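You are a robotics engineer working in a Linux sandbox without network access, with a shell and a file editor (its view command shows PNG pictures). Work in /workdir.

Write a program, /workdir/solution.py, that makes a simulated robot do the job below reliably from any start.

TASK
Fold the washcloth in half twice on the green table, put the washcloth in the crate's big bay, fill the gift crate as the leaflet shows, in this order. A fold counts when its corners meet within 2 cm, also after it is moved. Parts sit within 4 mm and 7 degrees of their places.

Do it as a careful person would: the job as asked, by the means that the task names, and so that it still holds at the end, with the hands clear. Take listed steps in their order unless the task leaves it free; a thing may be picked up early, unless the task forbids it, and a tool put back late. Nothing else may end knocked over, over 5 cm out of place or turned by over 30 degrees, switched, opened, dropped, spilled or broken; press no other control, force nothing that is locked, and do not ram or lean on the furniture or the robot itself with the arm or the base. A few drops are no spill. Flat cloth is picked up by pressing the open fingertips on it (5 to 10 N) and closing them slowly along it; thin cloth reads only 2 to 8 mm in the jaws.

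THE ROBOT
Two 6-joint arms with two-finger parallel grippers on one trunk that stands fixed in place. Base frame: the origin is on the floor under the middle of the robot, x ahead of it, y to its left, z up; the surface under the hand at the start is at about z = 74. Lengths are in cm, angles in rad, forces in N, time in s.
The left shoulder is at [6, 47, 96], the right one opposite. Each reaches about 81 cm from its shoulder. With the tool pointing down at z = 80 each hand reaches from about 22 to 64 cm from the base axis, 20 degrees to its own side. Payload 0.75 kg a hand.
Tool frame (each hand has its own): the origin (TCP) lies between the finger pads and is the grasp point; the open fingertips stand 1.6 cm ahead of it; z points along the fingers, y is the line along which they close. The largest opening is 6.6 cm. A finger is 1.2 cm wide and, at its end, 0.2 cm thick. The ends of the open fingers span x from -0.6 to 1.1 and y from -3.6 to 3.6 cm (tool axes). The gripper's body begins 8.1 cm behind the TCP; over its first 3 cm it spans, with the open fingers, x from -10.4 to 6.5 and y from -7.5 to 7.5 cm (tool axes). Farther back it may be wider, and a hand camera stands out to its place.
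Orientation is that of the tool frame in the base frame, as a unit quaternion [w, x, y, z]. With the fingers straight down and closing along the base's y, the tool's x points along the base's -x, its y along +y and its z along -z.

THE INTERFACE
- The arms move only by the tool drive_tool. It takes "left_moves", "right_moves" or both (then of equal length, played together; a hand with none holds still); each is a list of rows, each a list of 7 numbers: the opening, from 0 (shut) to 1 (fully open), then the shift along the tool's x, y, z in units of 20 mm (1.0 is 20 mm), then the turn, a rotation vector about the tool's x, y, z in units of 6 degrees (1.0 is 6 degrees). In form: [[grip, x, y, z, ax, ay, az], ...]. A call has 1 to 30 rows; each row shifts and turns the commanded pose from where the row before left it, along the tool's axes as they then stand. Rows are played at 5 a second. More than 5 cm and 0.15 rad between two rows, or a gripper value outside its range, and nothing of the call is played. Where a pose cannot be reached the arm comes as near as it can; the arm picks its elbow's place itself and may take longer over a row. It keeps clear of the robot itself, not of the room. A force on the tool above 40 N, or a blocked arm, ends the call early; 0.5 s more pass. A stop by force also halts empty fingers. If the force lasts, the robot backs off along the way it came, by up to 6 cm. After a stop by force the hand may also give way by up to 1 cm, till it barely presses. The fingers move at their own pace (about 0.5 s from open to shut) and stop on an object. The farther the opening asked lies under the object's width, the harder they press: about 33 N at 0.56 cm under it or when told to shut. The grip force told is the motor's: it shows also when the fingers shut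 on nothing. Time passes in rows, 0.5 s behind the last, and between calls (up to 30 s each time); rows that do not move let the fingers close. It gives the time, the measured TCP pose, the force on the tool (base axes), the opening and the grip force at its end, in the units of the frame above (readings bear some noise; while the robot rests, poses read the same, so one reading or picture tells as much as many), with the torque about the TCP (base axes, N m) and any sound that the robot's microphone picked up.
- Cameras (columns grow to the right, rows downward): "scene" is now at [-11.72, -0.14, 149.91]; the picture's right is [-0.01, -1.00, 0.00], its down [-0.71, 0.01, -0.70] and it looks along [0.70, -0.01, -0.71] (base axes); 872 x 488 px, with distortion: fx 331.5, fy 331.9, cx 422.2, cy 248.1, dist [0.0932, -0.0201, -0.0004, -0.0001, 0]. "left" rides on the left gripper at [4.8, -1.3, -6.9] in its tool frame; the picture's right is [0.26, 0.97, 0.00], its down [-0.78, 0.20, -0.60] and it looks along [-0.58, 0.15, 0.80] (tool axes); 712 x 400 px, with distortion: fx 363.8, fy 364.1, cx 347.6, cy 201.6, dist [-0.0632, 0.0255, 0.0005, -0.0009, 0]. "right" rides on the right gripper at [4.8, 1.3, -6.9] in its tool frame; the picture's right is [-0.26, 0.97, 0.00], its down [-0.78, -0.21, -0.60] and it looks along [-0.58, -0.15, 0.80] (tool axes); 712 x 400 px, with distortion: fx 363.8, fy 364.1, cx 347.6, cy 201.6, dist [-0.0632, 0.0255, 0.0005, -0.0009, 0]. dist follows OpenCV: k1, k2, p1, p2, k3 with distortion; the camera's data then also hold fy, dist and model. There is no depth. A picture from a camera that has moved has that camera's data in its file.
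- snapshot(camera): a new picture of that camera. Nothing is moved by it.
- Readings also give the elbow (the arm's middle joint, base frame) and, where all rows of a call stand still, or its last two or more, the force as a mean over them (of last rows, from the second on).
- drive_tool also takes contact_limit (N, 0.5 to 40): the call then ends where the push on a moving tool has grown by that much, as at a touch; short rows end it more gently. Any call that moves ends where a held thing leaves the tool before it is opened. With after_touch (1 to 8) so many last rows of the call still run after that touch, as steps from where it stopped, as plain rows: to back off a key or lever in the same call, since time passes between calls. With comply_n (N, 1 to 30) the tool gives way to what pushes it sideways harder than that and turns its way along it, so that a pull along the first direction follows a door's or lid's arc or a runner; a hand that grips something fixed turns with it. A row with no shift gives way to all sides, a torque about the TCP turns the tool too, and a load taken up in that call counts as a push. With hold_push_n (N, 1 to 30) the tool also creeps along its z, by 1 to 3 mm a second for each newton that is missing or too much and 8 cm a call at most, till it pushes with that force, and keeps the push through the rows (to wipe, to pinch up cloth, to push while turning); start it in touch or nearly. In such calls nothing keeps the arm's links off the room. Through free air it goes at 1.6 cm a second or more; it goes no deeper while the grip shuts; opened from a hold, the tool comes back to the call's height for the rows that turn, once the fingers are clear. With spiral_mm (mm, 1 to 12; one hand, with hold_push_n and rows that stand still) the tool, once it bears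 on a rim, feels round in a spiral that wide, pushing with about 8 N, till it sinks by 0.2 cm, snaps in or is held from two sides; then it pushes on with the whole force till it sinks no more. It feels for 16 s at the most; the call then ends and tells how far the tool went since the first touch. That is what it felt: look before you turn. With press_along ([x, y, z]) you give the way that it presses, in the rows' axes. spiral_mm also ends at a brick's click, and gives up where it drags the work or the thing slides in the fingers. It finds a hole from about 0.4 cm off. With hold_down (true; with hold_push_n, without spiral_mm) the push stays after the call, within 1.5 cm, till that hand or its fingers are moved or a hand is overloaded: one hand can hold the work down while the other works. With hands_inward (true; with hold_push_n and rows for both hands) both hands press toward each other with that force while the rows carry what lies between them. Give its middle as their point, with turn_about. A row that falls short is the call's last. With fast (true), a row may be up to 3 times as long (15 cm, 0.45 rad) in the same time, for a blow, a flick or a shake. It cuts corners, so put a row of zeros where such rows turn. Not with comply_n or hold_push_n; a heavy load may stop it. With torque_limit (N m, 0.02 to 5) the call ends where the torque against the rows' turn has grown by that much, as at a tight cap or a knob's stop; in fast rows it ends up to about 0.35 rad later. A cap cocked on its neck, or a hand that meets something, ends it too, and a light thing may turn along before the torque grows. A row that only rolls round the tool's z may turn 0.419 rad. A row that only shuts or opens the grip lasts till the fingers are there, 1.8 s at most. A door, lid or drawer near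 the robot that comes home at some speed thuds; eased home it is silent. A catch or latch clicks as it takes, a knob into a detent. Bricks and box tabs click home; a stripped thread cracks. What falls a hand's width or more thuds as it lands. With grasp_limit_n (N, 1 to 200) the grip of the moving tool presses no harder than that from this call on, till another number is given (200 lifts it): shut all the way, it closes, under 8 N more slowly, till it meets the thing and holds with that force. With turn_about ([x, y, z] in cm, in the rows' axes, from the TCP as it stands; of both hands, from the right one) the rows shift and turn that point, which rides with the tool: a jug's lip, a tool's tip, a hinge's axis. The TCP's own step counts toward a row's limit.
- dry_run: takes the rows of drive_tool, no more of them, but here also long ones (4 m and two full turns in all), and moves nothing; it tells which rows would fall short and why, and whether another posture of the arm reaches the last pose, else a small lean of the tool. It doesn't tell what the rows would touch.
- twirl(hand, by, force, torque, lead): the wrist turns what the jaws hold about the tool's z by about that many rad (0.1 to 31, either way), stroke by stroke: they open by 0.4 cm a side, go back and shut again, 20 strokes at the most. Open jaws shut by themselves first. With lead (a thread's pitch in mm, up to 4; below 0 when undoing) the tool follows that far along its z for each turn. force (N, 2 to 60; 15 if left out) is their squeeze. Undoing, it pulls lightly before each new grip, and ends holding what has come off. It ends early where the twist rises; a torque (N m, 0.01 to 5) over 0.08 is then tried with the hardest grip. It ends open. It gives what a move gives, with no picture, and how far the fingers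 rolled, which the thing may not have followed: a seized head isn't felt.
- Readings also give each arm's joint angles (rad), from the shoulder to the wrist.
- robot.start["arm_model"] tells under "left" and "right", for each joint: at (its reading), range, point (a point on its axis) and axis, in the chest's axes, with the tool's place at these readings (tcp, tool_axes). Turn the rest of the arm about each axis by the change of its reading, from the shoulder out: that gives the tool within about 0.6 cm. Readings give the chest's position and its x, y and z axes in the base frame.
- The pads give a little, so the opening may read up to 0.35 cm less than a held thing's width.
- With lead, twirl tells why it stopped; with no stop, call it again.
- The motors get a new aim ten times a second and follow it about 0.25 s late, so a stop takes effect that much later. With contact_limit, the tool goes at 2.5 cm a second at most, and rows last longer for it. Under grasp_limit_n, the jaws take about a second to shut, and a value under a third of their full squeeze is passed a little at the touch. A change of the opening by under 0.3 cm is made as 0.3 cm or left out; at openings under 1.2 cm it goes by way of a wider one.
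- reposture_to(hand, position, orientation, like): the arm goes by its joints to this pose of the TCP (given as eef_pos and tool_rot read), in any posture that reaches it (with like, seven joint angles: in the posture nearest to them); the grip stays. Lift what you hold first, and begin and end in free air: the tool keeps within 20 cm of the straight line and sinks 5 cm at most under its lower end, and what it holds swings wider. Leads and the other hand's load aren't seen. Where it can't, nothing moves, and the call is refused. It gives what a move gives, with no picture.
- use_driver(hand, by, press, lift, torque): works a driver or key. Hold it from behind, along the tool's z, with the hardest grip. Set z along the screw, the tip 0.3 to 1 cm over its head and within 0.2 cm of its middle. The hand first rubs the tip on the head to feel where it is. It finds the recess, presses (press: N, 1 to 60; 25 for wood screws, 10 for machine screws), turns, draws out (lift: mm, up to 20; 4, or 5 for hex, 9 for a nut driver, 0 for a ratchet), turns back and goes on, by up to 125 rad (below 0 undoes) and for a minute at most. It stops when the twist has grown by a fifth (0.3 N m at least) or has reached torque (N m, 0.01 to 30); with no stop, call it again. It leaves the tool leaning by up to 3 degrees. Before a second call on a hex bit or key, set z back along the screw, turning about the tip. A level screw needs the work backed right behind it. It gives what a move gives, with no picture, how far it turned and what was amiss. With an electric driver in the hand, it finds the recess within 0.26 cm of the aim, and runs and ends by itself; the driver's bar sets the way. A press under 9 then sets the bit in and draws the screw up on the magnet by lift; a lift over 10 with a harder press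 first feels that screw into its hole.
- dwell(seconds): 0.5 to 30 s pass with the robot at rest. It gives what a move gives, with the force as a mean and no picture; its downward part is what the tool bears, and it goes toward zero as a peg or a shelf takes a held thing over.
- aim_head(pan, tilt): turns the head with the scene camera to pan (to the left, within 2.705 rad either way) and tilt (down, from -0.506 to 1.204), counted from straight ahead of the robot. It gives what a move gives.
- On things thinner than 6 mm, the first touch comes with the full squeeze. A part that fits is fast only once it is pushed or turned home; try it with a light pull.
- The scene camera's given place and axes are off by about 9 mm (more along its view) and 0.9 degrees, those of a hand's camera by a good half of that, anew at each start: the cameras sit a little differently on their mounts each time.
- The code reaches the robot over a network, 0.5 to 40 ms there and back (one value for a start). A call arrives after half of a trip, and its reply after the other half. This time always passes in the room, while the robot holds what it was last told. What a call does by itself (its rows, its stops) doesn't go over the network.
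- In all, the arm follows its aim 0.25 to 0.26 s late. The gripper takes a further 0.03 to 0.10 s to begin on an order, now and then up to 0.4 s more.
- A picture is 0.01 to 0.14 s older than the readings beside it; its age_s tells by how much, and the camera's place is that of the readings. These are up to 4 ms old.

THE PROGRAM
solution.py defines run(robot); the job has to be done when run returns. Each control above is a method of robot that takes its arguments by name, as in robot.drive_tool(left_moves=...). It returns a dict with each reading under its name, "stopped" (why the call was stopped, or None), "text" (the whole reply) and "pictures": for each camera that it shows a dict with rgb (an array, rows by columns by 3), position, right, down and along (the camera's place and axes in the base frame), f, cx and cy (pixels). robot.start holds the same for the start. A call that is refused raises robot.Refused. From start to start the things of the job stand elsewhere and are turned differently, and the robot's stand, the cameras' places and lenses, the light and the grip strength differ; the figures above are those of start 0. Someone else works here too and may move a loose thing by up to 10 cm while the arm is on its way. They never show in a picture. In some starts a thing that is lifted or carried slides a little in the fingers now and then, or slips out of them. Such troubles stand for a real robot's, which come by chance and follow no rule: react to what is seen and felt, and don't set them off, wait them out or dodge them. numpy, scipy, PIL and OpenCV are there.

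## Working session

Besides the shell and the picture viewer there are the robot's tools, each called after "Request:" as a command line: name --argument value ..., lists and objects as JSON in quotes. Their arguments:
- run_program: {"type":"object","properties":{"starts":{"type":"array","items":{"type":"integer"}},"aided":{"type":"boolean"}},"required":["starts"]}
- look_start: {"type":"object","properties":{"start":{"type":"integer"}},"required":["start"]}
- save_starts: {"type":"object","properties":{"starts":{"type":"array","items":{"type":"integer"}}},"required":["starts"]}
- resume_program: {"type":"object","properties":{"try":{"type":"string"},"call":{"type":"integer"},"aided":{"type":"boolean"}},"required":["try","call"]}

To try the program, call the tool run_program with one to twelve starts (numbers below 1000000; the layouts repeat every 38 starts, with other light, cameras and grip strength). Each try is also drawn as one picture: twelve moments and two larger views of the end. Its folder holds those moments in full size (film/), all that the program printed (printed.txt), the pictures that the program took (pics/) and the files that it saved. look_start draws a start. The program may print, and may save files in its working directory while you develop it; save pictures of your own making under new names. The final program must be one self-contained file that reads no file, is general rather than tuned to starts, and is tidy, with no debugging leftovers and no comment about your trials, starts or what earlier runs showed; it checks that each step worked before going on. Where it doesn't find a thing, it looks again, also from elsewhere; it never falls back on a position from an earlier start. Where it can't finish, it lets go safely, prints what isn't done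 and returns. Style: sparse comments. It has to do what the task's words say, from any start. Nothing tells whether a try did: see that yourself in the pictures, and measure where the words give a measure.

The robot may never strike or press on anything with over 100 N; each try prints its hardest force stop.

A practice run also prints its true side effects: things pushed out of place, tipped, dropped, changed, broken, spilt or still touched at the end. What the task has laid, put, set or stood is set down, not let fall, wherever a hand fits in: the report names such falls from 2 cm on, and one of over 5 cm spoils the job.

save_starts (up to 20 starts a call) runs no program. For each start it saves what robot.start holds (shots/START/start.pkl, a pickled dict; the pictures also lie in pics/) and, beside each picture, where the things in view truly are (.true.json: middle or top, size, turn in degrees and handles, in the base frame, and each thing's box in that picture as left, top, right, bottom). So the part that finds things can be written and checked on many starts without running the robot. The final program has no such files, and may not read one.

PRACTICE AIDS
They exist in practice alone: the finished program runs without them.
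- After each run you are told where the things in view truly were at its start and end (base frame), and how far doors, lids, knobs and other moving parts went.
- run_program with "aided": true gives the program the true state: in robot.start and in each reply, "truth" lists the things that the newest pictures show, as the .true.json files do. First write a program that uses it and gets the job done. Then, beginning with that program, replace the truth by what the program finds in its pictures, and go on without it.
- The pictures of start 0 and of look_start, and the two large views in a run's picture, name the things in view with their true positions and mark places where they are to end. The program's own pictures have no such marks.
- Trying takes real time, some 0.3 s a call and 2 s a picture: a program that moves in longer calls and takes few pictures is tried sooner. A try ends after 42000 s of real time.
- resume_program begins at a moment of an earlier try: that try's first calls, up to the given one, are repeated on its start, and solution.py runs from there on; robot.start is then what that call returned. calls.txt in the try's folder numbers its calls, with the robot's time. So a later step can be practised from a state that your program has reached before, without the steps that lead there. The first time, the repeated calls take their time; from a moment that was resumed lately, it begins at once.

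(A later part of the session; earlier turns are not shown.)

```bash
cd /workdir && cat src/g_plates.py
```

```text
from src.f_cloth import *


# The dividers and the card

# Pairs of grips, the left hand's and the right hand's: place along the plate, height, lean
GRIPS = {kind: [[pose((x, 0, z), facing(180, lean)) for x, z, lean in pair] for pair in pairs] for kind, *pairs in (
    ("long", ((-7.9, 3.5, -40), (0.9, 3.9, 12))),
    ("short", ((-5.0, 3.5, -40), (3.3, 3.9, 12)), ((-1.6, 3.8, -40), (3.3, 3.9, 26))),
    ("card", ((-2.2, 3.3, -45), (1.6, 5.4, 20))))}
SEATS = (pose((0, -10.1, 0.6), rz(180)), pose((3.25, -10.1, 0.6), rz(-90)), pose((-3.25, -10.1, 0.6), rz(-90)),
         pose((-10.35, 6.03, 1.2), rz(-90)))
MEETING = pose((34, 0, 80), rz(-90))
FLIP = pose(R=rz(180))
SHAPES = {kind: Shape(boxes, step=0.25) for kind, boxes in PLATES.items()}
CLAMPED = (0.2, 0.05, 0.25, 0.008, 0.02, 0.008)
SEATED = (0.15, 0.1, 0.3, 0.01, 0.02, 0.005)
ENGAGED = (1, 1, 0.5)


def clamped(grip):
    """A plate's pose in the hand once the pads have squared it."""
    R = rexp(np.cross(grip[:3, 1], Y * np.sign(grip[1, 1]))) @ grip[:3, :3]
    return pose(grip[:3, 3] * (1, 0, 1), R)


def entry(kind):
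    """Poses of a plate relative to its seat: one corner goes in first and bears on that end of the slot.
    The card is also pressed flat against the crate's wall."""
    if kind == "card":
        end, steps = -1, ((-0.6, -0.45, 4.8, 12, 3), (-0.6, -0.45, 3.4, 12, 3), (-0.6, 0.3, 3.4, 12, 3),
                          (-0.6, 0.3, 2.2, 12, 3), (0.3, 0.3, 2.2, 12, 3), (0.45, 0.35, 2.2, 2, 2),
                          (0.4, 0.3, 1.7, -1.5, 1), (0.05, 0.08, 1.2, 0, 0), (0, 0.03, 0.45, 0, 0))
    else:
        tilt = 6 if kind == "long" else 9
        end, steps = 1, ((-0.25, 0, 5.8, tilt, 0), (-0.25, 0, 3.9, tilt, 0), (0.15, 0, 3.8, tilt, 0),
                         (0.22, 0, 3.8, 0, 0), (0, 0, 2.7, 0, 0), (0, 0, -0.1, 0, 0))
    half = PLATES[kind][0][1]
    return [pose((end * (half + x), y, z), rx(roll) @ ry(end * tilt)) @ pose(-end * half * X)
            for x, y, z, tilt, roll in steps]


class Fitting(Folding):
    def holds_plate(self, arm, kind):
        return -0.17 < arm.width - 2 * PLATES[kind][0][3] < 0.15

    def rack_grips(self, index):
        """The plate's frame in the rack, from either end, and the pair of grips that the left hand has room for."""
        world, (kind, slot) = self.world, SLOTS[index]

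        def free(frame, grip, least):
            T = world.place("rack") @ frame @ grip
            way = T, T @ pose(-2.5 * Z), T @ pose(-5.5 * Z), shifted(T, 3 * Z)
            return self.fits(self.left, way, 2.4, least=least)

        world.shapes["rack"] = rack_shape(SLOTS[index + 1:])
        found = [(frame, pair) for least, pair, frame in product((0.5, 0.25), GRIPS[kind], (slot, slot @ FLIP))
                 if free(frame, pair[0], least)]
        world.shapes["rack"] = rack_shape(SLOTS[index:])
        if not found:
            raise Trouble("the rack is out of reach")
        return found[0]

    def sees_rack(self):
        """Plates may lean in their slots; then the bare rack is matched."""
        world = self.world
        view, full = world.look(self.left), world.shapes["rack"]
        if world.observe(view, "rack", 0.65):
            return True
        world.shapes["rack"] = rack_shape(())
        found = world.observe(view, "rack")
        world.shapes["rack"] = full
        return found

    def straddle(self, arm, T):
        """Brings the fingers to either side of a plate. Tells whether they got there."""
        body, near, arm.opening = self.body, T @ pose(-3.2 * Z), 2.2
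        body.go(arm, near, step=1.2)
        body.settle({arm: near}, 0.4, 2)
        stopped = body.go(arm, T, step=1.0)
        body.note("straddle", stopped, untwist(inv(T) @ arm.tool()))
        if not stopped and np.linalg.norm((T - arm.tool())[:3, 3]) < 1.0:
            body.settle({arm: T}, 0.15, 2)
        return not stopped and np.linalg.norm((T - arm.tool())[:3, 3]) < 0.6

    def draw_plate(self, index):
        """The left hand takes a plate out of the rack. Gives the grip that this leaves for the right hand."""
        body, world, arm = self.body, self.world, self.left
        kind = SLOTS[index][0]
        for _ in range(5):
            frame, (grip, other) = self.rack_grips(index)
            arm.opening, planned = 4.5, world.place("rack") @ frame @ grip
            self.travel({arm: planned @ pose(-5.5 * Z)})
            if not self.sees_rack():
                self.survey()
                continue
            T = world.place("rack") @ frame @ grip
            if np.linalg.norm((T - planned)[:3, 3]) > 1:
                continue
            if self.straddle(arm, T):
                break
            self.back_off(arm, 2.4)
        else:
            raise Trouble("the hand does not get to the plate in the rack")
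        body.grip(arm, 0, 3)
        body.note("left grip", frame[0, 0], grip[0, 3], untwist(inv(T) @ arm.tool()), arm.width)
        world.hold(arm, SHAPES[kind], clamped(inv(arm.tool()) @ T @ inv(grip)), CLAMPED)
        world.shapes["rack"] = rack_shape(SLOTS[index + 1:])
        world.loosen("rack", 0.05)
        out = arm.line(shifted(T, 1.5 * Z), step=0.5)
        if self.holds_plate(arm, kind):
            body.play({arm: out + arm.line(shifted(T, 5 * Z), start=out[-1], step=2.0)})
        body.note("drawn", arm.width, self.truth())
        return other

    def hand_over(self, kind, taker, grip, meeting):
        """The other hand takes the held plate by its faces. Tells whether it has it."""
        world, giver = self.world, self.world.holder
        for _ in range(5):
            taker.opening = 4.5
            self.travel({giver: meeting @ inv(world.in_hand()), taker: meeting @ grip @ pose(-6 * Z)}, last=taker)
            if giver.width < 0.04:
                return False
            if self.watch(["held"], world.look(), world.look(taker)):
                if self.plate_off(meeting) > 1.5:
                    continue
                if self.clamp(kind, taker, grip):
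                    self.back_off(giver, min(OPEN, giver.width + 2.1))
                    return True
            world.loosen("held", 1)
        return False

    def clamp(self, kind, arm, grip):
        """Closes a hand on the faces of the plate before it. Tells whether it holds."""
        body, world = self.body, self.world
        T = world.place("held") @ grip
        if self.straddle(arm, T):
            body.grip(arm, 0, 3)
        body.note("clamp", arm.name, untwist(inv(T) @ arm.tool()), arm.width, self.truth())
        if not self.holds_plate(arm, kind):
            self.back_off(arm, 2.4)
            return False
        world.hold(arm, SHAPES[kind], clamped(inv(arm.tool()) @ world.place("held")), CLAMPED)
        return True

    def back_off(self, arm, opening):
        away = arm.line(arm.target() @ pose(-7 * Z), step=1.8)
        self.body.play({arm: [arm.aim] * 2 + away}, {arm: [opening]})

    def plate_off(self, T, weights=1):
        """How far the held or standing plate is from a pose, at the worst of its points."""
        P = self.world.shapes["held"].P
        return np.linalg.norm((apply(inv(T) @ self.world.place("held"), P) - P) * weights, axis=1).max()

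    def watch(self, names, *views):
        """Takes in what pictures show of things. Tells whether all were found."""
        return np.any([[self.world.observe(view, name, 0.45) for name in names] for view in views], 0).all()

    def gauge_card(self):
        """The hand that holds the card sees only its edge, so the other one looks at its face."""
        world, ((grip_left, grip_right),) = self.world, GRIPS["card"]
        middle = MEETING @ pose((-1.6, 0, 2.8))
        self.left.opening = OPEN
        self.travel({self.left: vantage(self.left, middle[:3, 3], (MEETING @ grip_left)[:3, :3], 18),
                     self.right: middle @ pose(R=rx(40)) @ pose(-2.8 * Z) @ grip_right}, last=self.left)
        world.loosen("held", 0.7)
        world.observe(world.look(self.left), "held")
        self.body.note("gauged", self.truth())

    def enter(self, kind, way):
        """Tells whether the hand got to the end of the way; a card may be left to slide the last bit."""
        body, arm = self.body, self.right
        body.go(arm, way[0], step=0.5)
        body.settle({arm: way[0]}, 0.1)
        entered = -2 if kind == "card" else -1
        stopped = body.play({arm: arm.line(*way[1:entered], step=0.35, turn=0.03)}, contact_limit=26)
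        body.note("entry", stopped, untwist(inv(way[entered - 1]) @ arm.tool()), arm.force)
        if stopped or arm.force[2] > 18:
            return False
        if kind != "card":
            body.settle({arm: way[-2]}, 0.15, 2)
        body.play({arm: arm.line(*way[entered:], step=0.4)}, contact_limit=18)
        body.note("entered", untwist(inv(way[-1]) @ arm.tool()), arm.force, self.truth())
        return np.linalg.norm((way[-1] - arm.tool())[:3, 3]) < (1.4 if kind == "card" else 0.65)

    def insert(self, kind, seat):
        """Lowers the held plate into its slot. Tells whether it is in."""
        body, world, arm = self.body, self.world, self.right
        names = ("crate",) if kind == "card" else ("crate", "held")

        def poses():
            return [world.place("crate") @ seat @ pose(aside * Y) @ T @ inv(world.in_hand()) for T in entry(kind)]

        for attempt, aside in enumerate((0, -0.2, 0.2, 0, -0.3, 0.3, 0)):
            if kind == "card":
                self.gauge_card()
            above = shifted(poses()[0], 1.0 * Z)
            self.travel({arm: above, self.left: PARK["left"]})
            view = world.look()
            if not self.holds_plate(arm, kind):
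                return False
            if not self.watch(names, view, world.look(arm)):
                world.track(view, "crate")
                continue
            body.note("hover", self.truth())
            way = poses()
            if np.linalg.norm((way[0] - above)[:3, 3]) > 2.5:
                continue
            home = self.enter(kind, way)
            if not home:
                world.loosen("held", 0.7)
            if kind != "card":
                found = self.watch(names, world.look(), world.look(arm))
                home = self.plate_off(world.place("crate") @ seat, ENGAGED) < 0.9 and (found or home or attempt > 1)
                body.note("seat", found, self.plate_off(world.place("crate") @ seat), self.truth())
            if home:
                return True
            body.go(arm, shifted(arm.target(), (above[2, 3] - arm.target()[2, 3]) * Z), step=0.7)
        raise Trouble(f"the {kind} plate does not go in")

    def press_home(self, T):
        """Pushes a divider down by its top edge, with a fingertip on either side of its middle."""
        body, arm = self.body, self.right
        poses = (T @ tip_pose(4.2 * Z, facing(yaw, lean)) @ pose(-0.25 * X)
                 for lean in (0, 8, -8, 16, -16) for yaw in (90, -90))
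        press = next((U for U in poses if self.fits(arm, [U @ pose(-d * Z) for d in (1, 5)], 4.5, least=0.1)), None)
        if press is not None:
            arm.opening = 4.5
            self.travel({arm: press @ pose(-5 * Z)})
            body.go(arm, press @ pose(-2 * Z), step=1.0)
            body.settle({arm: press @ pose(-2 * Z)}, 0.15, 2)
            body.play({arm: arm.line(press, step=0.2)}, contact_limit=12)
            body.play({arm: [arm.aim] * 7}, hold_push_n=14)
            body.note("pressed", untwist(inv(press) @ arm.tool()), arm.force, self.truth())
            self.back_off(arm, 4.5)
            arm.lost = True

    def stands_in(self, kind, seat):
        """Tells whether the cameras show a plate standing in its seat; a divider that stands high is pressed home."""
        world = self.world
        for again in (kind != "card", kind != "card", False):
            T = world.place("crate") @ seat
            world.hold(None, SHAPES[kind], T, SEATED)
            seen = any(world.observe(world.look(arm), "held", 0.45) for arm in (self.right, None))
            self.body.note("stands", seen, self.plate_off(T), self.truth())
            if not (again and seen and self.plate_off(T) > 0.3 and self.plate_off(T, ENGAGED) < 0.9):
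                return seen and self.plate_off(T) < 0.6
            self.press_home(T)


# A plate that has got away

FLAT = {kind: pose(R=rx(90)) @ pose(-shape.middle) for kind, shape in SHAPES.items()}
LYING = (0.4, 0.6, 0.4, 0.08, 0.04, 0.04)
PINCHED = (0.2, 0.15, 0.2, 0.02, 0.03, 0.03)
# Slots and print, which tell a plate's top from its bottom
MARKS = {"long": list(product((-3.25, 3.25), [0.1], (2.6, 3.1, 3.6))),
         "short": list(product([0], [0.1], (0.5, 1, 1.5))),
         "card": list(product(np.linspace(-1.6, 1.6, 17), [0.1], (3.8, 4.0, 4.2, 4.4)))}


def floor_at(P, floors):
    """The height of the table, or of one of the floors, under each point."""
    camera = pose((40, 0, 900), DOWN)
    rays = unit(apply(inv(camera), P))
    return 900 - cast(camera, rays, floors)[0] * rays[:, 2]


def resting(kind, T, floors):
    """The pose in which a lying plate comes to rest from about the pose T."""
    flat = T @ inv(FLAT[kind])
    P = (0.85 * apply(FLAT[kind], SHAPES[kind].P)) @ flat[:3, :3].T
    z, *slope = linprog(X, -np.c_[np.ones(len(P)), P[:, :2]], -floor_at(P + flat[:3, 3], floors), bounds=(None, None)).x
    R = rexp(np.cross(flat[:3, 2], unit(Z - vec(*slope, 0)))) @ flat[:3, :3]
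    return pose((*flat[:2, 3], z + PLATES[kind][0][3]), R) @ FLAT[kind]


def locate_plate(view, camera, kind, spots, known, slants, least):
    """The pose in which a lying plate's colour best fills its outline, or None; known upright things are left out."""
    paints = ("white",) if kind == "card" else ("purple", "pink")
    v, u = np.nonzero(view.mask(*paints))
    rays = view.rays(np.c_[u, v])
    upright = apply(camera, rays * cast(camera, rays, known)[0][:, None])[:, 2] > TABLE + 1.6
    view.label[v[upright], u[upright]] = -1
    spots = spots[view.shows(camera, spots[:, None] + vec(X, Y, -X, -Y), *paints).mean(1) > 0.4]
    rim = np.array([(x, y, 0) for x, y in product((-1, -0.7, -0.35, 0, 0.35, 0.7, 1), repeat=2)
                    if 1 in (abs(x), abs(y))])
    half, best = apply(FLAT[kind], SHAPES[kind].P).max(0), (least, None)
    for slant, yaw in product(slants, range(0, 180, 3)) if len(spots) else ():
        R, at = rz(yaw) @ rx(slant), spots * (1, 1, 0) + (TABLE + 1) * Z if slant else spots
        inside, outside = (view.shows(camera, at[:, None] + (rim * (half + d)) @ R.T, *paints).mean(1)
                           for d in ((-0.3, 0.4) if view.arm else (-0.8, 0.6)))
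        if (inside - outside).max() > best[0]:
            best = (inside - outside).max(), pose(at[np.argmax(inside - outside)], R) @ FLAT[kind]
    return best[1]


def edge_grips(kind):
    """Poses of a hand that has a flat plate's edges between its fingertips, each with the width of that grip."""
    places = {"long": [(x, 0, 0, 4.2) for x in (-4.5, 4.5, -7.5, 7.5)],
              "short": [(x, 0, 0, 4.2) for x in (-2, 2, -4.5, 4.5)],
              "card": [(0, 1.2, 90, 5.0), (1.4, 0, 0, 5.6), (-1.4, 0, 0, 5.6)]}[kind]
    for lean, (x, y, yaw, span), turn in product((0, 10, -10, 20, -20), places, (0, 180)):
        T = tip_pose(vec(x, y, -PLATES[kind][0][3]), facing(yaw + turn, lean))
        yield inv(FLAT[kind]) @ T @ pose(-0.35 * X), span


class Retrieving(Fitting):
    def floors(self):
        return [(Shape(boxes), self.world.place(name)) for name, boxes in (("rack", RACK), ("crate", CRATE))]

    def sees_lying(self, kind, more_views):
        """Looks for a plate that lies anywhere, and then along it from above, where a standing one would look thin."""
        world, shape, floors = self.world, SHAPES[kind], self.floors()

        def locate(view, spots, *search):
            spots[:, 2] = floor_at(spots, floors) + 0.3
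            return locate_plate(view, world.camera(view), kind, spots, world.solids(), *search)

        def rate(T):
            world.hold(None, shape, T, LYING)
            M, _, share, _ = world.match(view, "held")
            face, marks = (view.sample(view.project(apply(M, P)))
                           for P in (0.7 * shape.P + 0.3 * shape.middle, MARKS[kind]))
            self.body.note("rate", T[:3, 3], share, np.linalg.norm(marks - np.median(face, 0), axis=1).mean())
            return share + np.linalg.norm(marks - np.median(face, 0), axis=1).mean() / 100

        scene, area = world.look(), table_spots(world.front + 1, 70, world.right_end + 2, world.left_end - 2, 0.4)
        hints = (locate(view, area, [0], 0.45) for view in chain([scene], more_views))
        T = next((T for T in hints if T is not None), None)
        if T is None:
            return False
        x, y, _ = middle = apply(T, shape.middle)
        arm = self.left if y > 0 else self.right
        yaw = np.degrees(np.arctan2(T[1, 0], T[0, 0]))
        poses = (vantage(arm, middle, facing(yaw + turn, lean), 25, (0, -0.05))
                 for lean in range(25, -30, -5) for turn in (0, 180, 25, 155, -25, 205))
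        above = next((U for U in poses if self.fits(arm, [U])), None)
        if above is None:
            return False
        arm.opening = OPEN
        self.travel({arm: above})
        view = world.look(arm)
        T = locate(view, table_spots(x - 3, x + 3, y - 3, y + 3, 0.2), (0, 21, -21), 0.55)
        if T is not None:
            T = resting(kind, T, floors) @ inv(FLAT[kind])
            turns = range(0, 360, 90 if kind == "card" else 180)
            world.hold(None, shape, max((T @ pose(R=rz(turn)) @ FLAT[kind] for turn in turns), key=rate), LYING)
            self.watch(["held"], view, scene)
            T = resting(kind, world.place("held"), floors)
            self.body.note("found", world.place("held")[:3].T, self.plate_off(T), self.truth())
            if self.plate_off(T) < 0.7:
                world.hold(None, shape, T, (0.2, 0.05, 0.2, 0.01, 0.02, 0.005))
        self.park()
        return T is not None

    def pass_plan(self, kind, giver, held):
        """How the other hand can take a plate that is held by its edges, each hand coming from its own side.
        Gives the taker, its pair of grips, the plate's end that these count from, and the meeting; or None."""
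        taker, plans = self.left if giver is self.right else self.right, []
        for roll, yaw, end, pair in product(range(-75, 76, 15), range(0, 360, 15), (pose(), FLIP), GRIPS[kind]):
            meeting = pose((36, 0, 87), rz(yaw) @ rx(roll)) @ pose(-SHAPES[kind].middle)
            poses = {giver: meeting @ inv(held @ end), taker: meeting @ pair[taker is self.right]}
            spread = poses[self.right][1, 2] - poses[self.left][1, 2]
            if spread > 0.5 and all(arm.reaches(T, 0.1) and arm.reaches(T @ pose(-7 * Z)) for arm, T in poses.items()):
                plans.append((spread, poses, (taker, pair, end, meeting)))
        for _, poses, plan in sorted(plans, key=lambda entry: -entry[0]):
            if apart(*(arm.hull(arm.joints(T), 2.4 if arm is taker else 6) for arm, T in poses.items())) > 0.5:
                return plan
        return None

    def pinch_edges(self, kind, arm, grip, span):
        """Presses the fingertips down on either side of the lying plate and lifts it. Tells whether they hold."""
        body, world = self.body, self.world
        T = world.place("held") @ grip
        body.go(arm, T @ pose(-0.8 * Z), step=1.0)
        body.settle({arm: T @ pose(-0.8 * Z)}, 0.1)
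        if not body.play({arm: arm.line(T, step=0.3) + [arm.joints(T)] * 3}, hold_push_n=4):
            body.grip(arm, 0, 4, hold_push_n=3)
        body.note("edges", untwist(inv(T) @ arm.tool()), arm.width)
        if abs(arm.width - span + 0.15) > 0.4:
            body.grip(arm, min(OPEN, span + 1.4))
        body.go(arm, shifted(T, 1.5 * Z), shifted(T, 4 * Z), step=0.8)
        body.anchor(arm)
        body.note("edges lifted", arm.width, self.truth())
        if abs(arm.width - span + 0.15) > 0.4:
            return False
        world.hold(arm, SHAPES[kind], inv(grip), PINCHED)
        return True

    def approach(self, arm, grip, opening):
        """Tells whether the hand, from just before its grip, sees the plate where it was."""
        before, arm.opening = self.world.place("held"), opening
        self.travel({arm: before @ grip @ pose(-6 * Z)})
        return self.world.observe(self.world.look(arm), "held", 0.35) and self.plate_off(before) < 1.5

    def lifts(self, kind, T):
        """The hands, grips and widths with which there is room to lift a plate that lies at T."""
        for arm, (grip, span) in product(self.arms, edge_grips(kind)):
            poses = [T @ grip @ pose(-0.7 * Z), T @ grip @ pose(-6 * Z), shifted(T @ grip, 4 * Z)]
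            if self.fits(arm, poses, min(OPEN, span + 1.4), least=0.15):
                yield arm, grip, span

    def slides(self, kind):
        """Ways along which the lying plate can slide to where it is easy to lift, the shortest first."""
        world, P, floors = self.world, SHAPES[kind].P, self.floors()
        ways = {heading: [world.place("held")] for heading in range(0, 360, 30)}
        for step, heading in product(range(15), list(ways)):
            if heading in ways:
                T = resting(kind, shifted(ways[heading][-1], rz(heading) @ X), floors)
                before, Q = apply(ways[heading][-1], P), apply(T, P)
                climbs = Q[:, 2].max() > before[:, 2].max() + 0.9
                overhangs = Q[:, 0].min() < min(world.front + 3, before[:, 0].min())
                if climbs or overhangs or world.clearance(Q + 0.4 * Z) < 0:
                    del ways[heading]
                    continue
                ways[heading].append(T)
                if step > 1 and all(len(list(self.lifts(kind, U))) > 5 for U in ways[heading][-2:]):
                    yield ways[heading]

    def slide_clear(self, kind):
        """Draws the lying plate along under two fingertips."""
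        body, top = self.body, PLATES[kind][0][3] * Z
        presses = [inv(FLAT[kind]) @ tip_pose(top, facing(yaw, lean)) for lean in (0, 15, -15, 30, -30, 45, -45)
                   for yaw in (90, -90)]
        for way in self.slides(kind):
            for arm, press in product(self.arms, presses):
                poses = [T @ press for T in way]
                if self.fits(arm, [T @ pose(-d * Z) for T in poses for d in (0.7, 6)], 3, least=0.15):
                    if self.approach(arm, press, 3):
                        body.go(arm, poses[0], step=1.0)
                        body.play({arm: [arm.aim] * 4}, hold_push_n=4)
                        body.play({arm: arm.line(*poses[1:], step=0.4)}, hold_push_n=4)
                        body.note("slid", apply(way[-1], SHAPES[kind].middle), untwist(inv(poses[-1]) @ arm.tool()), arm.force)
                        self.back_off(arm, 3)
                        arm.lost = True
                    return
        raise Trouble(f"the fallen {kind} plate is out of reach")

    def take_lying(self, index):
        """One hand lifts the plate by its edges and the other takes it by its faces. Gives the right hand's grip."""
        world, kind = self.world, SLOTS[index][0]
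        for arm, grip, span in self.lifts(kind, world.place("held")):
            plan = self.pass_plan(kind, arm, inv(grip))
            if plan:
                break
        else:
            return self.slide_clear(kind)
        taker, pair, end, meeting = plan
        if self.approach(arm, grip, min(OPEN, span + 1.4)) and self.pinch_edges(kind, arm, grip, span):
            world.hold(arm, SHAPES[kind], world.in_hand() @ end, PINCHED)
            if self.hand_over(kind, taker, pair[taker is self.right], meeting):
                self.park(arm)
        return pair[1]

    def take_again(self, index):
        """Draws a plate out of the crate that stands there amiss."""
        world, arm, kind = self.world, self.right, SLOTS[index][0]
        seat, grip = world.place("crate") @ SEATS[index], GRIPS[kind][0][1]
        world.hold(None, SHAPES[kind], seat, (0.4, 0.5, 0.8, 0.1, 0.07, 0.03))
        world.observe(world.look(), "held", 0.45)
        if self.plate_off(seat) < 4 and self.approach(arm, grip, 4.5) and self.clamp(kind, arm, grip):
            self.body.go(arm, seat @ pose(6 * Z) @ inv(world.in_hand()), step=0.6, turn=0.03)
        return grip

    def pack_plate(self, index):
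        world, kind, seat = self.world, SLOTS[index][0], SEATS[index]
        take = standing = self.draw_plate
        for attempt in range(8):
            try:
                grip = take(index)
                if world.holder is self.left and self.holds_plate(self.left, kind):
                    self.hand_over(kind, self.right, grip, MEETING @ pose(-grip[0, 3] * X))
                inserted = world.holder is self.right and self.holds_plate(self.right, kind) and self.insert(kind, seat)
            except Slip:
                inserted = False
            arm = world.holder
            if arm and not inserted and arm.width > 0.04:
                raise Trouble(f"the {kind} plate does not show in the hand")
            world.drop()
            if arm:
                self.back_off(arm, 1.4)
            if arm is self.right:
                standing = self.take_again
                if self.stands_in(kind, seat):
                    world.drop()
                    world.shapes["crate"] = Shape(world.shapes["crate"].boxes + boxes_at(seat, PLATES[kind]))
                    return
            world.drop()
            self.survey()
            take = self.take_lying if self.sees_lying(kind, self.other_views() if attempt else ()) else standing
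        raise Trouble(f"the {kind} plate has got away")
```

```bash
cd /workdir && ls runs/117_start695377/pics | grep png | tr '\n' ' ' && cat pics.py && grep -n "JARS\b" src/a_base.py src/b_vision.py src/d_world.py | head && sed -n 1,200p src/a_base.py | grep -n -A14 "^CRATE\|^JARS\|^PLATES"
```

```text
000_left.png 000_right.png 000_scene.png 004_left.png 005_right.png 008_scene.png 010_left.png 011_right.png 014_left.png 015_right.png 018_left.png 019_right.png 023_left.png 027_scene.png 028_scene.png 034_scene.png 043_scene.png 050_scene.png 051_scene.png 058_scene.png 066_scene.png 068_scene.png 070_scene.png 073_scene.png 075_scene.png 083_scene.png 084_scene.png 085_scene.png 090_scene.png 098_scene.png 099_scene.png 101_scene.png 105_scene.png 106_scene.png 108_left.png 116_scene.png 117_right.png 128_scene.png 129_right.png 135_scene.png 136_right.png 138_right.png 140_left.png 148_scene.png 149_right.png 157_scene.png 158_right.png 169_scene.png 170_right.png 172_right.png 174_left.png 181_scene.png 182_right.png 191_scene.png 192_right.png 203_scene.png 204_right.png 206_right.png 208_scene.png 210_right.png 214_right.png 220_right.png 229_right.png 232_scene.png 234_right.png 237_right.png 243_right.png 253_right.png 256_scene.png 258_right.png 262_right.png 268_right.png 279_right.png 281_scene.png 283_right.png 287_right.png 293_right.png 302_right.png 309_right.png 317_right.png 333_scene.png 335_right.png 339_right.png 344_right.png 355_right.png 357_scene.png 359_right.png 363_right.png 368_right.png 379_right.png 381_scene.png 383_right.png 387_right.png 392_right.png 400_scene.png 402_right.png 405_right.png 411_right.png 422_right.png 424_left.png 433_scene.png 434_right.png 444_left.png 446_scene.png 447_right.png 456_right.png import sys,glob,cv2
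from dev import grid
# pics.py run cols scale names...
run=sorted(glob.glob('runs/'+sys.argv[1]+'*'))[0]; n=int(sys.argv[2]); k=float(sys.argv[3])
fs=[]
for a in sys.argv[4:] or ['']:
    crop=None
    if ':' in a: a,c=a.split(':'); crop=list(map(int,c.split(',')))
    for f in sorted(glob.glob(f'{run}/{a}.png' if '/' in a else f'{run}/pics/*{a}*.png')): fs.append((f,crop))
ims=[]
for f,c in fs:
    im=cv2.imread(f)
    if c: im=im[c[1]:c[3],c[0]:c[2]]
    im=cv2.resize(im,None,fx=k,fy=k,interpolation=cv2.INTER_AREA if k<1 else cv2.INTER_CUBIC)
    cv2.putText(im,f.split('/')[-1][:-4],(3,14),0,.45,(0,0,255),1); ims.append(im)
grid(ims,n); print(len(ims))
src/d_world.py:30:JARS = {paint: Shape(tubes=[(2.5, 0, 7.05, paint), (1.28, 7.05, 9.76, paint)], step=0.3)
src/d_world.py:32:JARS |= {paint: Shape(tubes=[(2.6, 0, top, paint)], step=0.3)
src/d_world.py:60:    tubes = JARS[paint].tubes
src/d_world.py:133:        things |= {paint: (JARS[paint], pose(p)) for paint, p in self.jars.items()}
src/d_world.py:134:        things |= {paint: (JARS[paint], self.place("crate") @ pose(p)) for paint, p in self.packed.items()}
src/d_world.py:303:            for shape, T in self.solids(*JARS):
src/d_world.py:312:                M, _, share = match_shape(view, JARS[paint], T, inv(camera) @ T, cov, self.solids(paint))
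```

```bash
cd /workdir && cat src/f_cloth.py
```

```text
from src.e_setup import *


# The washcloth

SHEET = 29.6
SKEW = 28
DRAPE = ((19, 15.8, 12), (18, 14.8, 15), (9.6, 11.8, 50), (4.3, 6, 55), (0, 1.2, 30))
STRIP = np.array([(x, y, z) for y in np.linspace(-15.4, 15.4, 22) for x in np.linspace(-2, 21, 17)
                  for z in ((0.5,) if x < 14 else (1.2, 5))])


def sharp_corner(P, corner, inward):
    """Where the two edges that leave a corner of an outline meet."""
    lines = []
    for turn in (45, -45):
        d = rz(turn)[:2, :2] @ inward
        n = vec(-d[1], d[0])
        along, off, fit = (P - corner) @ d, (P - corner) @ n, vec(0, 0)
        for within in (1.5, 0.6, 0.25):
            m = (along > 1) & (along < 6) & (np.abs(off - np.polyval(fit, along)) < np.minimum(within, 0.8 * along))
            if m.sum() < 15 or np.ptp(along[m]) < 1.5:
                return corner
            fit = np.polyfit(along[m], off[m], 1)
        lines.append((n - fit[0] * d, fit[1]))
    return corner + np.linalg.solve([line[0] for line in lines], [line[1] for line in lines])


def squared(P):
    """The frame of the smallest rectangle round an outline, its x most nearly ahead, and the outline in it."""
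    middle, _, _, yaw = rectangle(P)
    T = pose((*middle, TABLE), rexp(Z * ((yaw + np.pi / 4) % (np.pi / 2) - np.pi / 4)))
    return T, apply(inv(T), P)


def ends(Q, row, within=1.2):
    """The right and the left end of an outline along one of its rows; NaN where it does not show."""
    y = Q[np.abs(Q[:, 0] - row) < within, 1]
    sides = y < y.min(initial=99) + 0.8, y > y.max(initial=-99) - 0.8
    return [np.median(y[m]) if m.sum() > 3 else np.nan for m in sides]


def far_edge(Q, y):
    return Q[np.abs(Q[:, 1] - y) < 1, 0].max()


def edge_pose(T, row, y, height, roll, lean):
    """Fingertips at a place of the frame T, closing along its y; a roll swings them that way."""
    return T @ tip_pose(vec(row, y, height), rx(roll) @ facing(0, lean))


def edge_pinch(T, row, edge, lean, opening, bunch, heights, rolls):
    """Poses for a pinch in which one finger pins the cloth while the other pushes its edge up against it."""
    return [edge_pose(T, row, edge - 0.55 + (opening + k * (opening - bunch)) / 2, np.interp(k, (0, 1), heights),
                      np.interp(k, (0, 1), rolls), lean) for k in np.linspace(0, 1, 11)]


def crease_pinch(T, row, edge, lean):
    """The roll keeps the outer finger on the table, where it scoops up the lowest layer too."""
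    return edge_pinch(T, row, edge, lean, 6.5, 1.6, (0.6, 0.4), (12, 28))


def fold_way(T, row, right, middle, lean):
    """Poses that carry the strip's right end from above its middle most of the way over to the left end."""
    stop = 2 * middle - right - 7.2
    return [edge_pose(T, row + 0.2, y, height, roll, lean) for y, height, roll in
            ((middle - 6, 9, 10), (middle - 1, 8.5, 18), (stop - 2, 6.8, 26), (stop, 4.6, 30))]


def followed(before, after):
    """How the left end of an outline has moved."""
    after = after[after[:, 1] > after[:, 1].max() - 9]
    M, tree = pose(Y * (after[:, 1].max() - before[:, 1].max())), cKDTree(before)
    for _ in range(40):
        gap, nearest = tree.query(apply(inv(M), after))
        near = gap <= np.percentile(gap, 90)
        P, Q = before[nearest[near]], after[near]
        C = (P - P.mean(0)).T @ (Q - Q.mean(0))
        R = rexp(Z * np.arctan2(C[0, 1] - C[1, 0], C[0, 0] + C[1, 1]))
        M = pose(Q.mean(0) - R @ P.mean(0), R)
    return M


def off_middle(Q, tips):
    """How far the line midway between an outline's near and far edge lies beyond each fingertip."""
    rows = [(y, Q[np.abs(Q[:, 1] - y) < 0.5, 0]) for y in np.arange(-11.0, 12)]
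    middles = [(y, (np.median(x[x < -4]) + np.median(x[x > 4])) / 2) for y, x in rows
               if (x < -4).any() and (x > 4).any()]
    if len(middles) < 6:
        return np.zeros(len(tips))
    slope, offset = theilslopes(*np.array(middles).T[::-1], method="joint")[:2]
    return offset + slope * tips[:, 1] - tips[:, 0]


def drape_way(arm, T, half, lean):
    """Poses that lay the hanging cloth down toward the robot; a flat descent keeps its edges from tucking in."""
    return [T @ tip_pose(vec(x, arm.side * half, height), ry(-tilt) @ facing(-90 * arm.side, lean))
            for x, height, tilt in DRAPE]


class Cramped(Trouble):
    pass


class Folding(Setup):
    def outline(self, height, bare=False):
        """The cloth's outline in the scene camera's picture; with bare, only where the table shows beside it."""
        view = self.world.look()
        mask = cv2.morphologyEx(view.mask("cloth").astype(np.uint8), cv2.MORPH_OPEN, np.ones((3, 3)))
        if mask.sum() < 300:
            return np.zeros((0, 3))
        warm = view.img[..., 0] + view.img[..., 1] - 2 * view.img[..., 2]
        level = (np.median(warm[mask > 0]) + np.median(warm[view.mask("table")])) / 2
        warm = np.where(cv2.dilate(mask, np.ones((5, 5))) > 0, warm, 0)
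        solid = cv2.morphologyEx(mask, cv2.MORPH_CLOSE, np.ones((7, 7))) > 0
        warm = np.where(solid, np.maximum(warm, level + 20), warm)
        uv = (blobs(cv2.resize(warm.astype(np.float32), None, fx=3, fy=3) > level, 0)[0] - 1) / 3
        if bare:
            uv = uv[view.sample(uv, cv2.blur(view.mask("table").astype(np.float32), (7, 7))) > 0.2]
        return on_plane(view, self.world.camera(view), uv, TABLE + height)

    def pinch(self, poses, outline, opening, bunch, push, least):
        """Presses the open fingertips on the cloth, closes them along it and lifts. Tells whether all hands hold."""
        body = self.body
        above = {arm: shifted(T[0], 3.2 * Z) for arm, T in poses.items()}
        for arm in poses:
            arm.opening = opening
        self.travel(above)
        body.settle(above, 0.2)
        now = self.outline(outline[0, 2] - TABLE, bare=True)
        if len(now) < 50 or np.median(cKDTree(outline).query(now)[0]) > 0.5:
            return False
        stopped = self.sweep({arm: T[:1] for arm, T in poses.items()}, 0.8)
        stopped = stopped or body.play({arm: [arm.aim] * 4 for arm in poses}, hold_push_n=push)
        stopped = stopped or body.play({arm: [arm.joints(U) for U in T[1:] + T[-1:]] for arm, T in poses.items()},
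                                       {arm: [*np.linspace(opening, bunch, 11)[1:], 0] for arm in poses},
                                       hold_push_n=push)
        body.note("pinch", stopped, [(untwist(inv(T[-1]) @ arm.tool())[:3], arm.width) for arm, T in poses.items()])
        if stopped or min(arm.width for arm in poses) < least:
            body.play({arm: [arm.aim] * 2 for arm in poses}, {arm: [opening] for arm in poses})
        stopped = self.sweep({arm: [shifted(T[-1], 3.5 * Z)] for arm, T in poses.items()}, 1.2) or stopped
        for arm in poses:
            body.anchor(arm)
        body.note("lifted", stopped, [arm.width for arm in poses])
        return not stopped and all(least <= arm.width < bunch + 1 for arm in poses)

    def make_room(self):
        """Draws the crate 2 cm away from the cloth, by the wall between its bays."""
        arm, crate = self.right, self.world.place("crate")
        way = [edge_pose(crate, 0, y, height, 0, 5)
               for y, height in ((0, 8), (0, 3.5), (-4.9, 3.5), (-1, 3.5), (-1, 8))]
        arm.opening = 1.0
        self.travel({arm: way[0]})
        self.sweep({arm: way[1:]}, 0.8)
        self.world.loosen("crate", 0.7)

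    def strip_places(self, least):
        """Frames in which the cloth can be laid down as a strip and folded again, the roomiest first."""
        world, places = self.world, []
        crate = world.place("crate")
        finger = np.array([(x, -18.7, 0) for x in (6, 10.5)])
        for yaw, x, y in product(range(-20, 21, 5), np.arange(27.5, 44, 1.5), crate[1, 3] + np.arange(33, 41, 0.4)):
            T = pose((x, y, TABLE), rz(yaw))
            P = apply(T, STRIP)
            if P[:, 0].min() > world.front + 1 and (least < 0 or (abs(yaw) <= 10 and x < 37)):
                room = min(1.2, world.clearance(P, floor=False) + 0.3, apply(inv(crate) @ T, finger)[:, 1].min() - 17.0)
                places.append((room - 0.025 * abs(yaw) - 0.06 * x - 0.02 * y, room, T))
        for _, room, T in sorted(places, key=lambda place: -place[0]):
            if room > least and self.second_plan(T, 6.8, -15.4, 0) is not None:
                yield T

    def second_plan(self, T, row, right, middle):
        """The pinch for the second fold, its lean, and the frame to which the strip is drawn to be within reach."""
        arm = self.right
        for least, lean in ((least, lean) for least in (0.2, -0.2) for lean in (5, 15, 25)):
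            pinch = edge_pinch(T, row, right, lean, 5.4, 0.9, (0.3, 0.4), (4, 8))
            for pull in np.arange(0, 13, 1.5) if self.fits(arm, pinch[:1], 5.4, least=least) else ():
                U = T @ pose(-pull * Y)
                way = fold_way(U, row, right, middle, lean)
                if self.fits(arm, [*way, shifted(way[-1], 6.8 * T[:3, 1] - 2 * Z)], 1) and self.fits(
                        arm, crease_pinch(U, row, middle + 2, max(lean, 12))[::10], 6.5):
                    return pinch, lean, U
        return None

    def drape_plan(self, T, corners, room):
        """For both hands: poses that pinch the cloth on its middle line, and those that lay it down."""
        pinches = {}
        for arm, (near, far) in ((self.left, corners[[0, 3]]), (self.right, corners[[1, 2]])):
            pinches[arm] = []
            for least, inset, lean in product((0.5, 0.1), (3.6, 4.1, 5.45), (9, 13, 5, 17, 21, 25, 29)):
                height = 0.25 + 0.45 * np.sin(np.radians(lean - 5))
                p = vec(*(near + far) / 2 - arm.side * vec(0.25, inset) + (0.1, 0), height)
                pinch = [T @ tip_pose(p, facing(-90 * arm.side - SKEW * max(0, 1 - k / 9), lean)) @ pose(-0.45 * X)
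                         for k in range(11)]
                if self.fits(arm, [pinch[0], pinch[-1]], 5, least=least) and arm.reaches(shifted(pinch[-1], 10 * Z)):
                    pinches[arm].append((pinch, SHEET / 2 - inset - 0.5, lean))
        for strip in self.strip_places(room) if all(pinches.values()) else ():
            plan = {}
            for arm in self.arms:
                for pinch, half, lean in pinches[arm][:14]:
                    way = drape_way(arm, strip, half, lean)
                    if self.fits(arm, way, 1):
                        plan[arm] = pinch, [shifted(pinch[-1], 10 * Z), *way]
                        break
            if len(plan) == 2:
                return plan
        raise Cramped("there is no room to fold the washcloth")

    def fold_first(self, outline, room, picky):
        """Lifts the cloth by its middle line, so that the halves hang together, and lays it down.
        The fingers start askew: that shifts the halves by what the outer one loses in the second fold."""
        T, Q = squared(outline)
        Q = Q[:, :2]
        corners = np.array([sharp_corner(Q, Q[np.argmax(Q @ d)], -unit(vec(*d)))
                            for d in ((-1, 1), (-1, -1), (1, -1), (1, 1))])
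        plan = self.drape_plan(T, corners, room)
        pinches = {arm: plan[arm][0] for arm in plan}
        if self.pinch(pinches, outline, 5.0, 0, 9, 0.15):
            self.drape(T, plan, picky)
        else:
            self.spread(pinches)

    def drape(self, T, plan, picky):
        pinches = {arm: plan[arm][0] for arm in plan}
        if not self.held_evenly(T, pinches) and picky:
            return self.spread(pinches)
        if not self.sweep({arm: plan[arm][1][:2] for arm in plan}, 2.0):
            self.sweep({arm: plan[arm][1][2:] for arm in plan})
        self.body.play({arm: [arm.aim] * 3 + arm.line(shifted(arm.target(), 4 * Z), step=1.5) for arm in plan},
                       {arm: [1, 1.8] for arm in plan})

    def held_evenly(self, T, pinches):
        """Tells whether both halves are equally long. The hands lean out of the way, so that the far edge shows."""
        keys = {}
        for arm, pinch in pinches.items():
            poses = [shifted(pinch[-1] @ pose(1.6 * Z, ry(-lean)) @ pose(-1.6 * Z), 3.7 * Z) for lean in (22, 15, 8, 0)]
            keys[arm] = [next((U for U in poses if self.fits(arm, [U], 1)), poses[-1])]
        self.sweep(keys)
        tips = apply(inv(T), [apply(arm.tool(), 1.6 * Z) for arm in pinches])
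        off = off_middle(apply(inv(T), self.outline(0.3, bare=True)), tips)
        self.body.note("off middle", off, tips)
        return np.abs(off - 0.18).max() < 0.55

    def spread(self, pinches):
        """Undoes a pinch: the fingers open while they press, which pushes the cloth flat again."""
        shut = {arm: pinch[-1:] for arm, pinch in pinches.items()}
        if any(arm.opening == 0 for arm in pinches) and not self.sweep(shut, 0.8):
            self.body.play({arm: [arm.aim] * 13 for arm in pinches},
                           {arm: [0, *np.linspace(0.6, OPEN, 11)] for arm in pinches}, hold_push_n=4)
        self.sweep({arm: [shifted(T[0], 5 * Z)] for arm, T in shut.items()}, 1.2)
        for arm in pinches:
            self.body.anchor(arm)

    def fold_second(self, outline):
        """Carries the strip's right end over until the crease lies on the strip's middle."""
        arm = self.right
        T, Q = squared(outline)
        row = Q[:, 0].max() - 6.7
        right, middle = ends(Q, row)[0], np.mean(ends(Q, row + 4))
        plan = self.second_plan(T, row, right, middle)
        if plan is None:
            raise Cramped("there is no room for the second fold")
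        pinch, lean, drawn = plan
        if self.pinch({arm: pinch}, outline, 5.4, 0.9, 7, 0.53) and not self.sweep(
                {arm: fold_way(drawn, row, right, middle, lean)[:1]}):
            T = T @ followed(Q, apply(inv(T), self.outline(outline[0, 2] - TABLE, bare=True)))
            across = np.clip(far_edge(Q, Q[:, 1].max() - 2) - far_edge(Q, right + 3.4), -1.5, 1.5)
            self.body.note("drawn", untwist(inv(drawn) @ T), row, right, middle, across)
            if not self.sweep({arm: fold_way(T, row + across, right, middle, lean)[1:]}):
                self.lay_over(T, row, middle)
        self.release(arm, 5.0, 1)

    def lay_over(self, T, row, middle):
        """A high pull rolls the crease on; a low one rolls it only to a known place, and then drags the cloth.
        From that place a last, measured high pull brings the ends together."""
        arm = self.right

        def pull(y, z=0):
            for roll in (0, 4, 8):
                U = shifted(arm.target() @ pose(1.6 * Z, rx(-roll)) @ pose(-1.6 * Z), T[:3, :3] @ (0, y + roll / 20, z))
                if self.fits(arm, [U @ pose(2.2 * Y)], 1, least=0):
                    self.body.note("pull", y, z, roll)
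                    return not self.sweep({arm: [U]}, 0.6)
            return False

        def measure():
            Q = apply(inv(T), self.outline(1.2, bare=True))
            return ends(Q[Q[:, 1] < middle + 4], row - 1, 4)[0] - middle, ends(Q, row - 3, 2.5)[1]

        def taken_up():
            """How far over the fingertips are; above the height of a high pull, rising counts too."""
            return (apply(inv(T) @ arm.tool(), 1.6 * Z) - 4.6 * Z) @ (0, 1, 0.33)

        crease, first = measure()
        self.body.note("crease high", crease, first)
        for _ in range(5):
            room = np.fmin(1.0, first - 6.5 - taken_up())
            if not crease < -0.5 or room < 0.2 or not pull(min(-crease, room)):
                break
            crease = measure()[0]
            self.body.note("crease high", crease)
        pull(0.4, -2)
        if crease < 0.1:
            for _ in range(5):
                moved, left = pull(0.8), measure()[1]
                if not (moved and left - first < 0.2):
                    break
            goal = np.fmin(taken_up() + 0.8, left - 5.35)
            self.body.note("tip low", apply(inv(T) @ arm.tool(), 1.6 * Z), left, goal - taken_up())
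            pull(-0.1, 2)
            for _ in range(3):
                self.body.note("tip high", apply(inv(T) @ arm.tool(), 1.6 * Z), goal - taken_up())
                if goal - taken_up() < 0.08 or not pull(goal - taken_up()):
                    break
            self.body.note("tip top", apply(inv(T) @ arm.tool(), 1.6 * Z), goal - taken_up())
            pull(0.5, -2)

    def release(self, arm, opening, side):
        """Opens while the finger that lies on the cloth stays where it is, and draws back."""
        T, widths = arm.target(), np.linspace(min(arm.width, opening), opening, 5)
        path = [arm.joints(T @ pose(Y * side * (width - widths[0]) / 2)) for width in widths[1:]]
        path += arm.line(arm.tool(path[-1]) @ pose(-7 * Z), start=path[-1])
        self.body.play({arm: path}, {arm: widths[1:]})

    def rumpled(self, T):
        """Tells whether shadows on the folded cloth show a hem or corner that has stayed turned over."""
        view = self.world.look()
        P = table_spots(-4, 5.6, -5, 4.6, 0.25) * (1, 1, 0) + 2.2 * Z
        light = view.sample(view.project(apply(inv(self.world.camera(view)) @ T, P)),
                            cv2.GaussianBlur(view.img.mean(-1), (0, 0), 1))
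        self.body.note("rumpled", light.min() / np.median(light))
        return light.min() < 0.85 * np.median(light)

    def brush(self, T):
        """Turns it back with fingertips that pass just over the cloth."""
        keys = (0.5, -5, 8), (0.5, -5, 3), (0, 0, 2.6), (-1.5, 4, 2.5), (-2.5, 9, 2.5), (-2.5, 9, 7)
        for lean, arm in product((0, 10, 20, 30), self.arms):
            way = [T @ tip_pose(vec(*p), facing(-90 * arm.side, lean)) for p in keys]
            if self.fits(arm, way, 5):
                arm.opening = 5
                self.travel({arm: way[0]})
                self.sweep({arm: way[1:]}, 1.0)
                return

    def stow(self, outline):
        """Takes the folded cloth by its last crease and draws it over the crate's rim into the big bay,
        just so far that its loose edges slide down the walls, which square them."""
        arm, world = self.right, self.world
        T, Q = squared(outline)

        def way(x=1.3, end=6.0):
            return [edge_pose(world.place("crate"), x, y, height, roll, 5) for y, height, roll in
                    ((22, 7.3, 10), (14.1, 7.3, 5), (11, 5.6, 5), (8.5, 4.3, 5), (end, 1.9, 8), (6.0, 1.9, 8))]

        for lean in (5, 12, 19, 26):
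            pinch = crease_pinch(T, 0, ends(Q, 0)[0], lean)
            if self.fits(arm, [pinch[0], pinch[-1], shifted(pinch[-1], 3.5 * Z)], 6.5) and self.fits(arm, way(), 1.5):
                break
        else:
            raise Trouble("the folded washcloth is out of reach")
        if self.pinch({arm: pinch}, outline, 6.5, 1.6, 7, 0.7) and not self.sweep({arm: way()[:1]}):
            world.track(world.look(), "crate")
            Q = apply(inv(world.place("crate")), self.outline(1.3))
            corner = max(Q[Q[:, 1] > 26], key=lambda p: p[0] + p[1], default=(8.6, 28.5, 0))
            x = np.clip(10.6 - corner[0], 1.2, 2.7)
            if not self.sweep({arm: way(x)[1:3]}):
                trailing = ends(apply(inv(world.place("crate")), self.outline(5.2)), 7, 3)[1]
                self.body.note("trailing", corner, trailing)
                self.sweep({arm: way(x, np.clip(24.6 - np.nan_to_num(trailing), 3.0, 6.0))[3:]}, 1.0)
        self.release(arm, 6.4, -1)
        arm.opening = OPEN

    def pack_cloth(self):
        """Does to the cloth whatever its shape shows to be next."""
        folds = nudges = brushings = 0
        for attempt in range(14):
            self.survey()
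            for pan in PANS:
                self.gaze(pan)
                outline = self.outline((0.3, 0.8, 1.3)[folds])
                if len(outline):
                    break
            else:
                raise Trouble("the washcloth was not found")
            T, Q = squared(outline)
            size = np.ptp(Q[:, :2], axis=0)
            self.body.note("cloth", T[:2, 3], size)
            if folds == 2 and (np.abs(apply(inv(self.world.place("crate")), T[:3, 3])[:2] - (0, 6.7)) < 4).all():
                return
            halved = size < 0.65 * SHEET
            folds = int(halved.sum())
            if (size < np.where(halved, 0.42, 0.85) * SHEET).any() or (halved[1] and not halved[0]):
                raise Trouble("the washcloth lies crumpled")
            try:
                if folds == 2 and brushings < 2 and self.rumpled(T):
                    brushings += 1
                    self.brush(T)
                elif folds:
                    (self.fold_second, self.stow)[folds - 1](outline)
                else:
                    self.fold_first(outline, -0.5 if nudges else 0.5, picky=attempt < 3 + nudges)
            except Cramped:
                if nudges == 2:
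                    raise
                nudges += 1
                self.make_room()
        raise Trouble("the washcloth could not be picked up")
```

```bash
cd /workdir && python3 pics.py 117_start695377 3 0.7 172_right 206_right 229_right 253_right 279_right 293_right 302_right 309_right 317_right 335_right 355_right 379_right
```

```text
12
```

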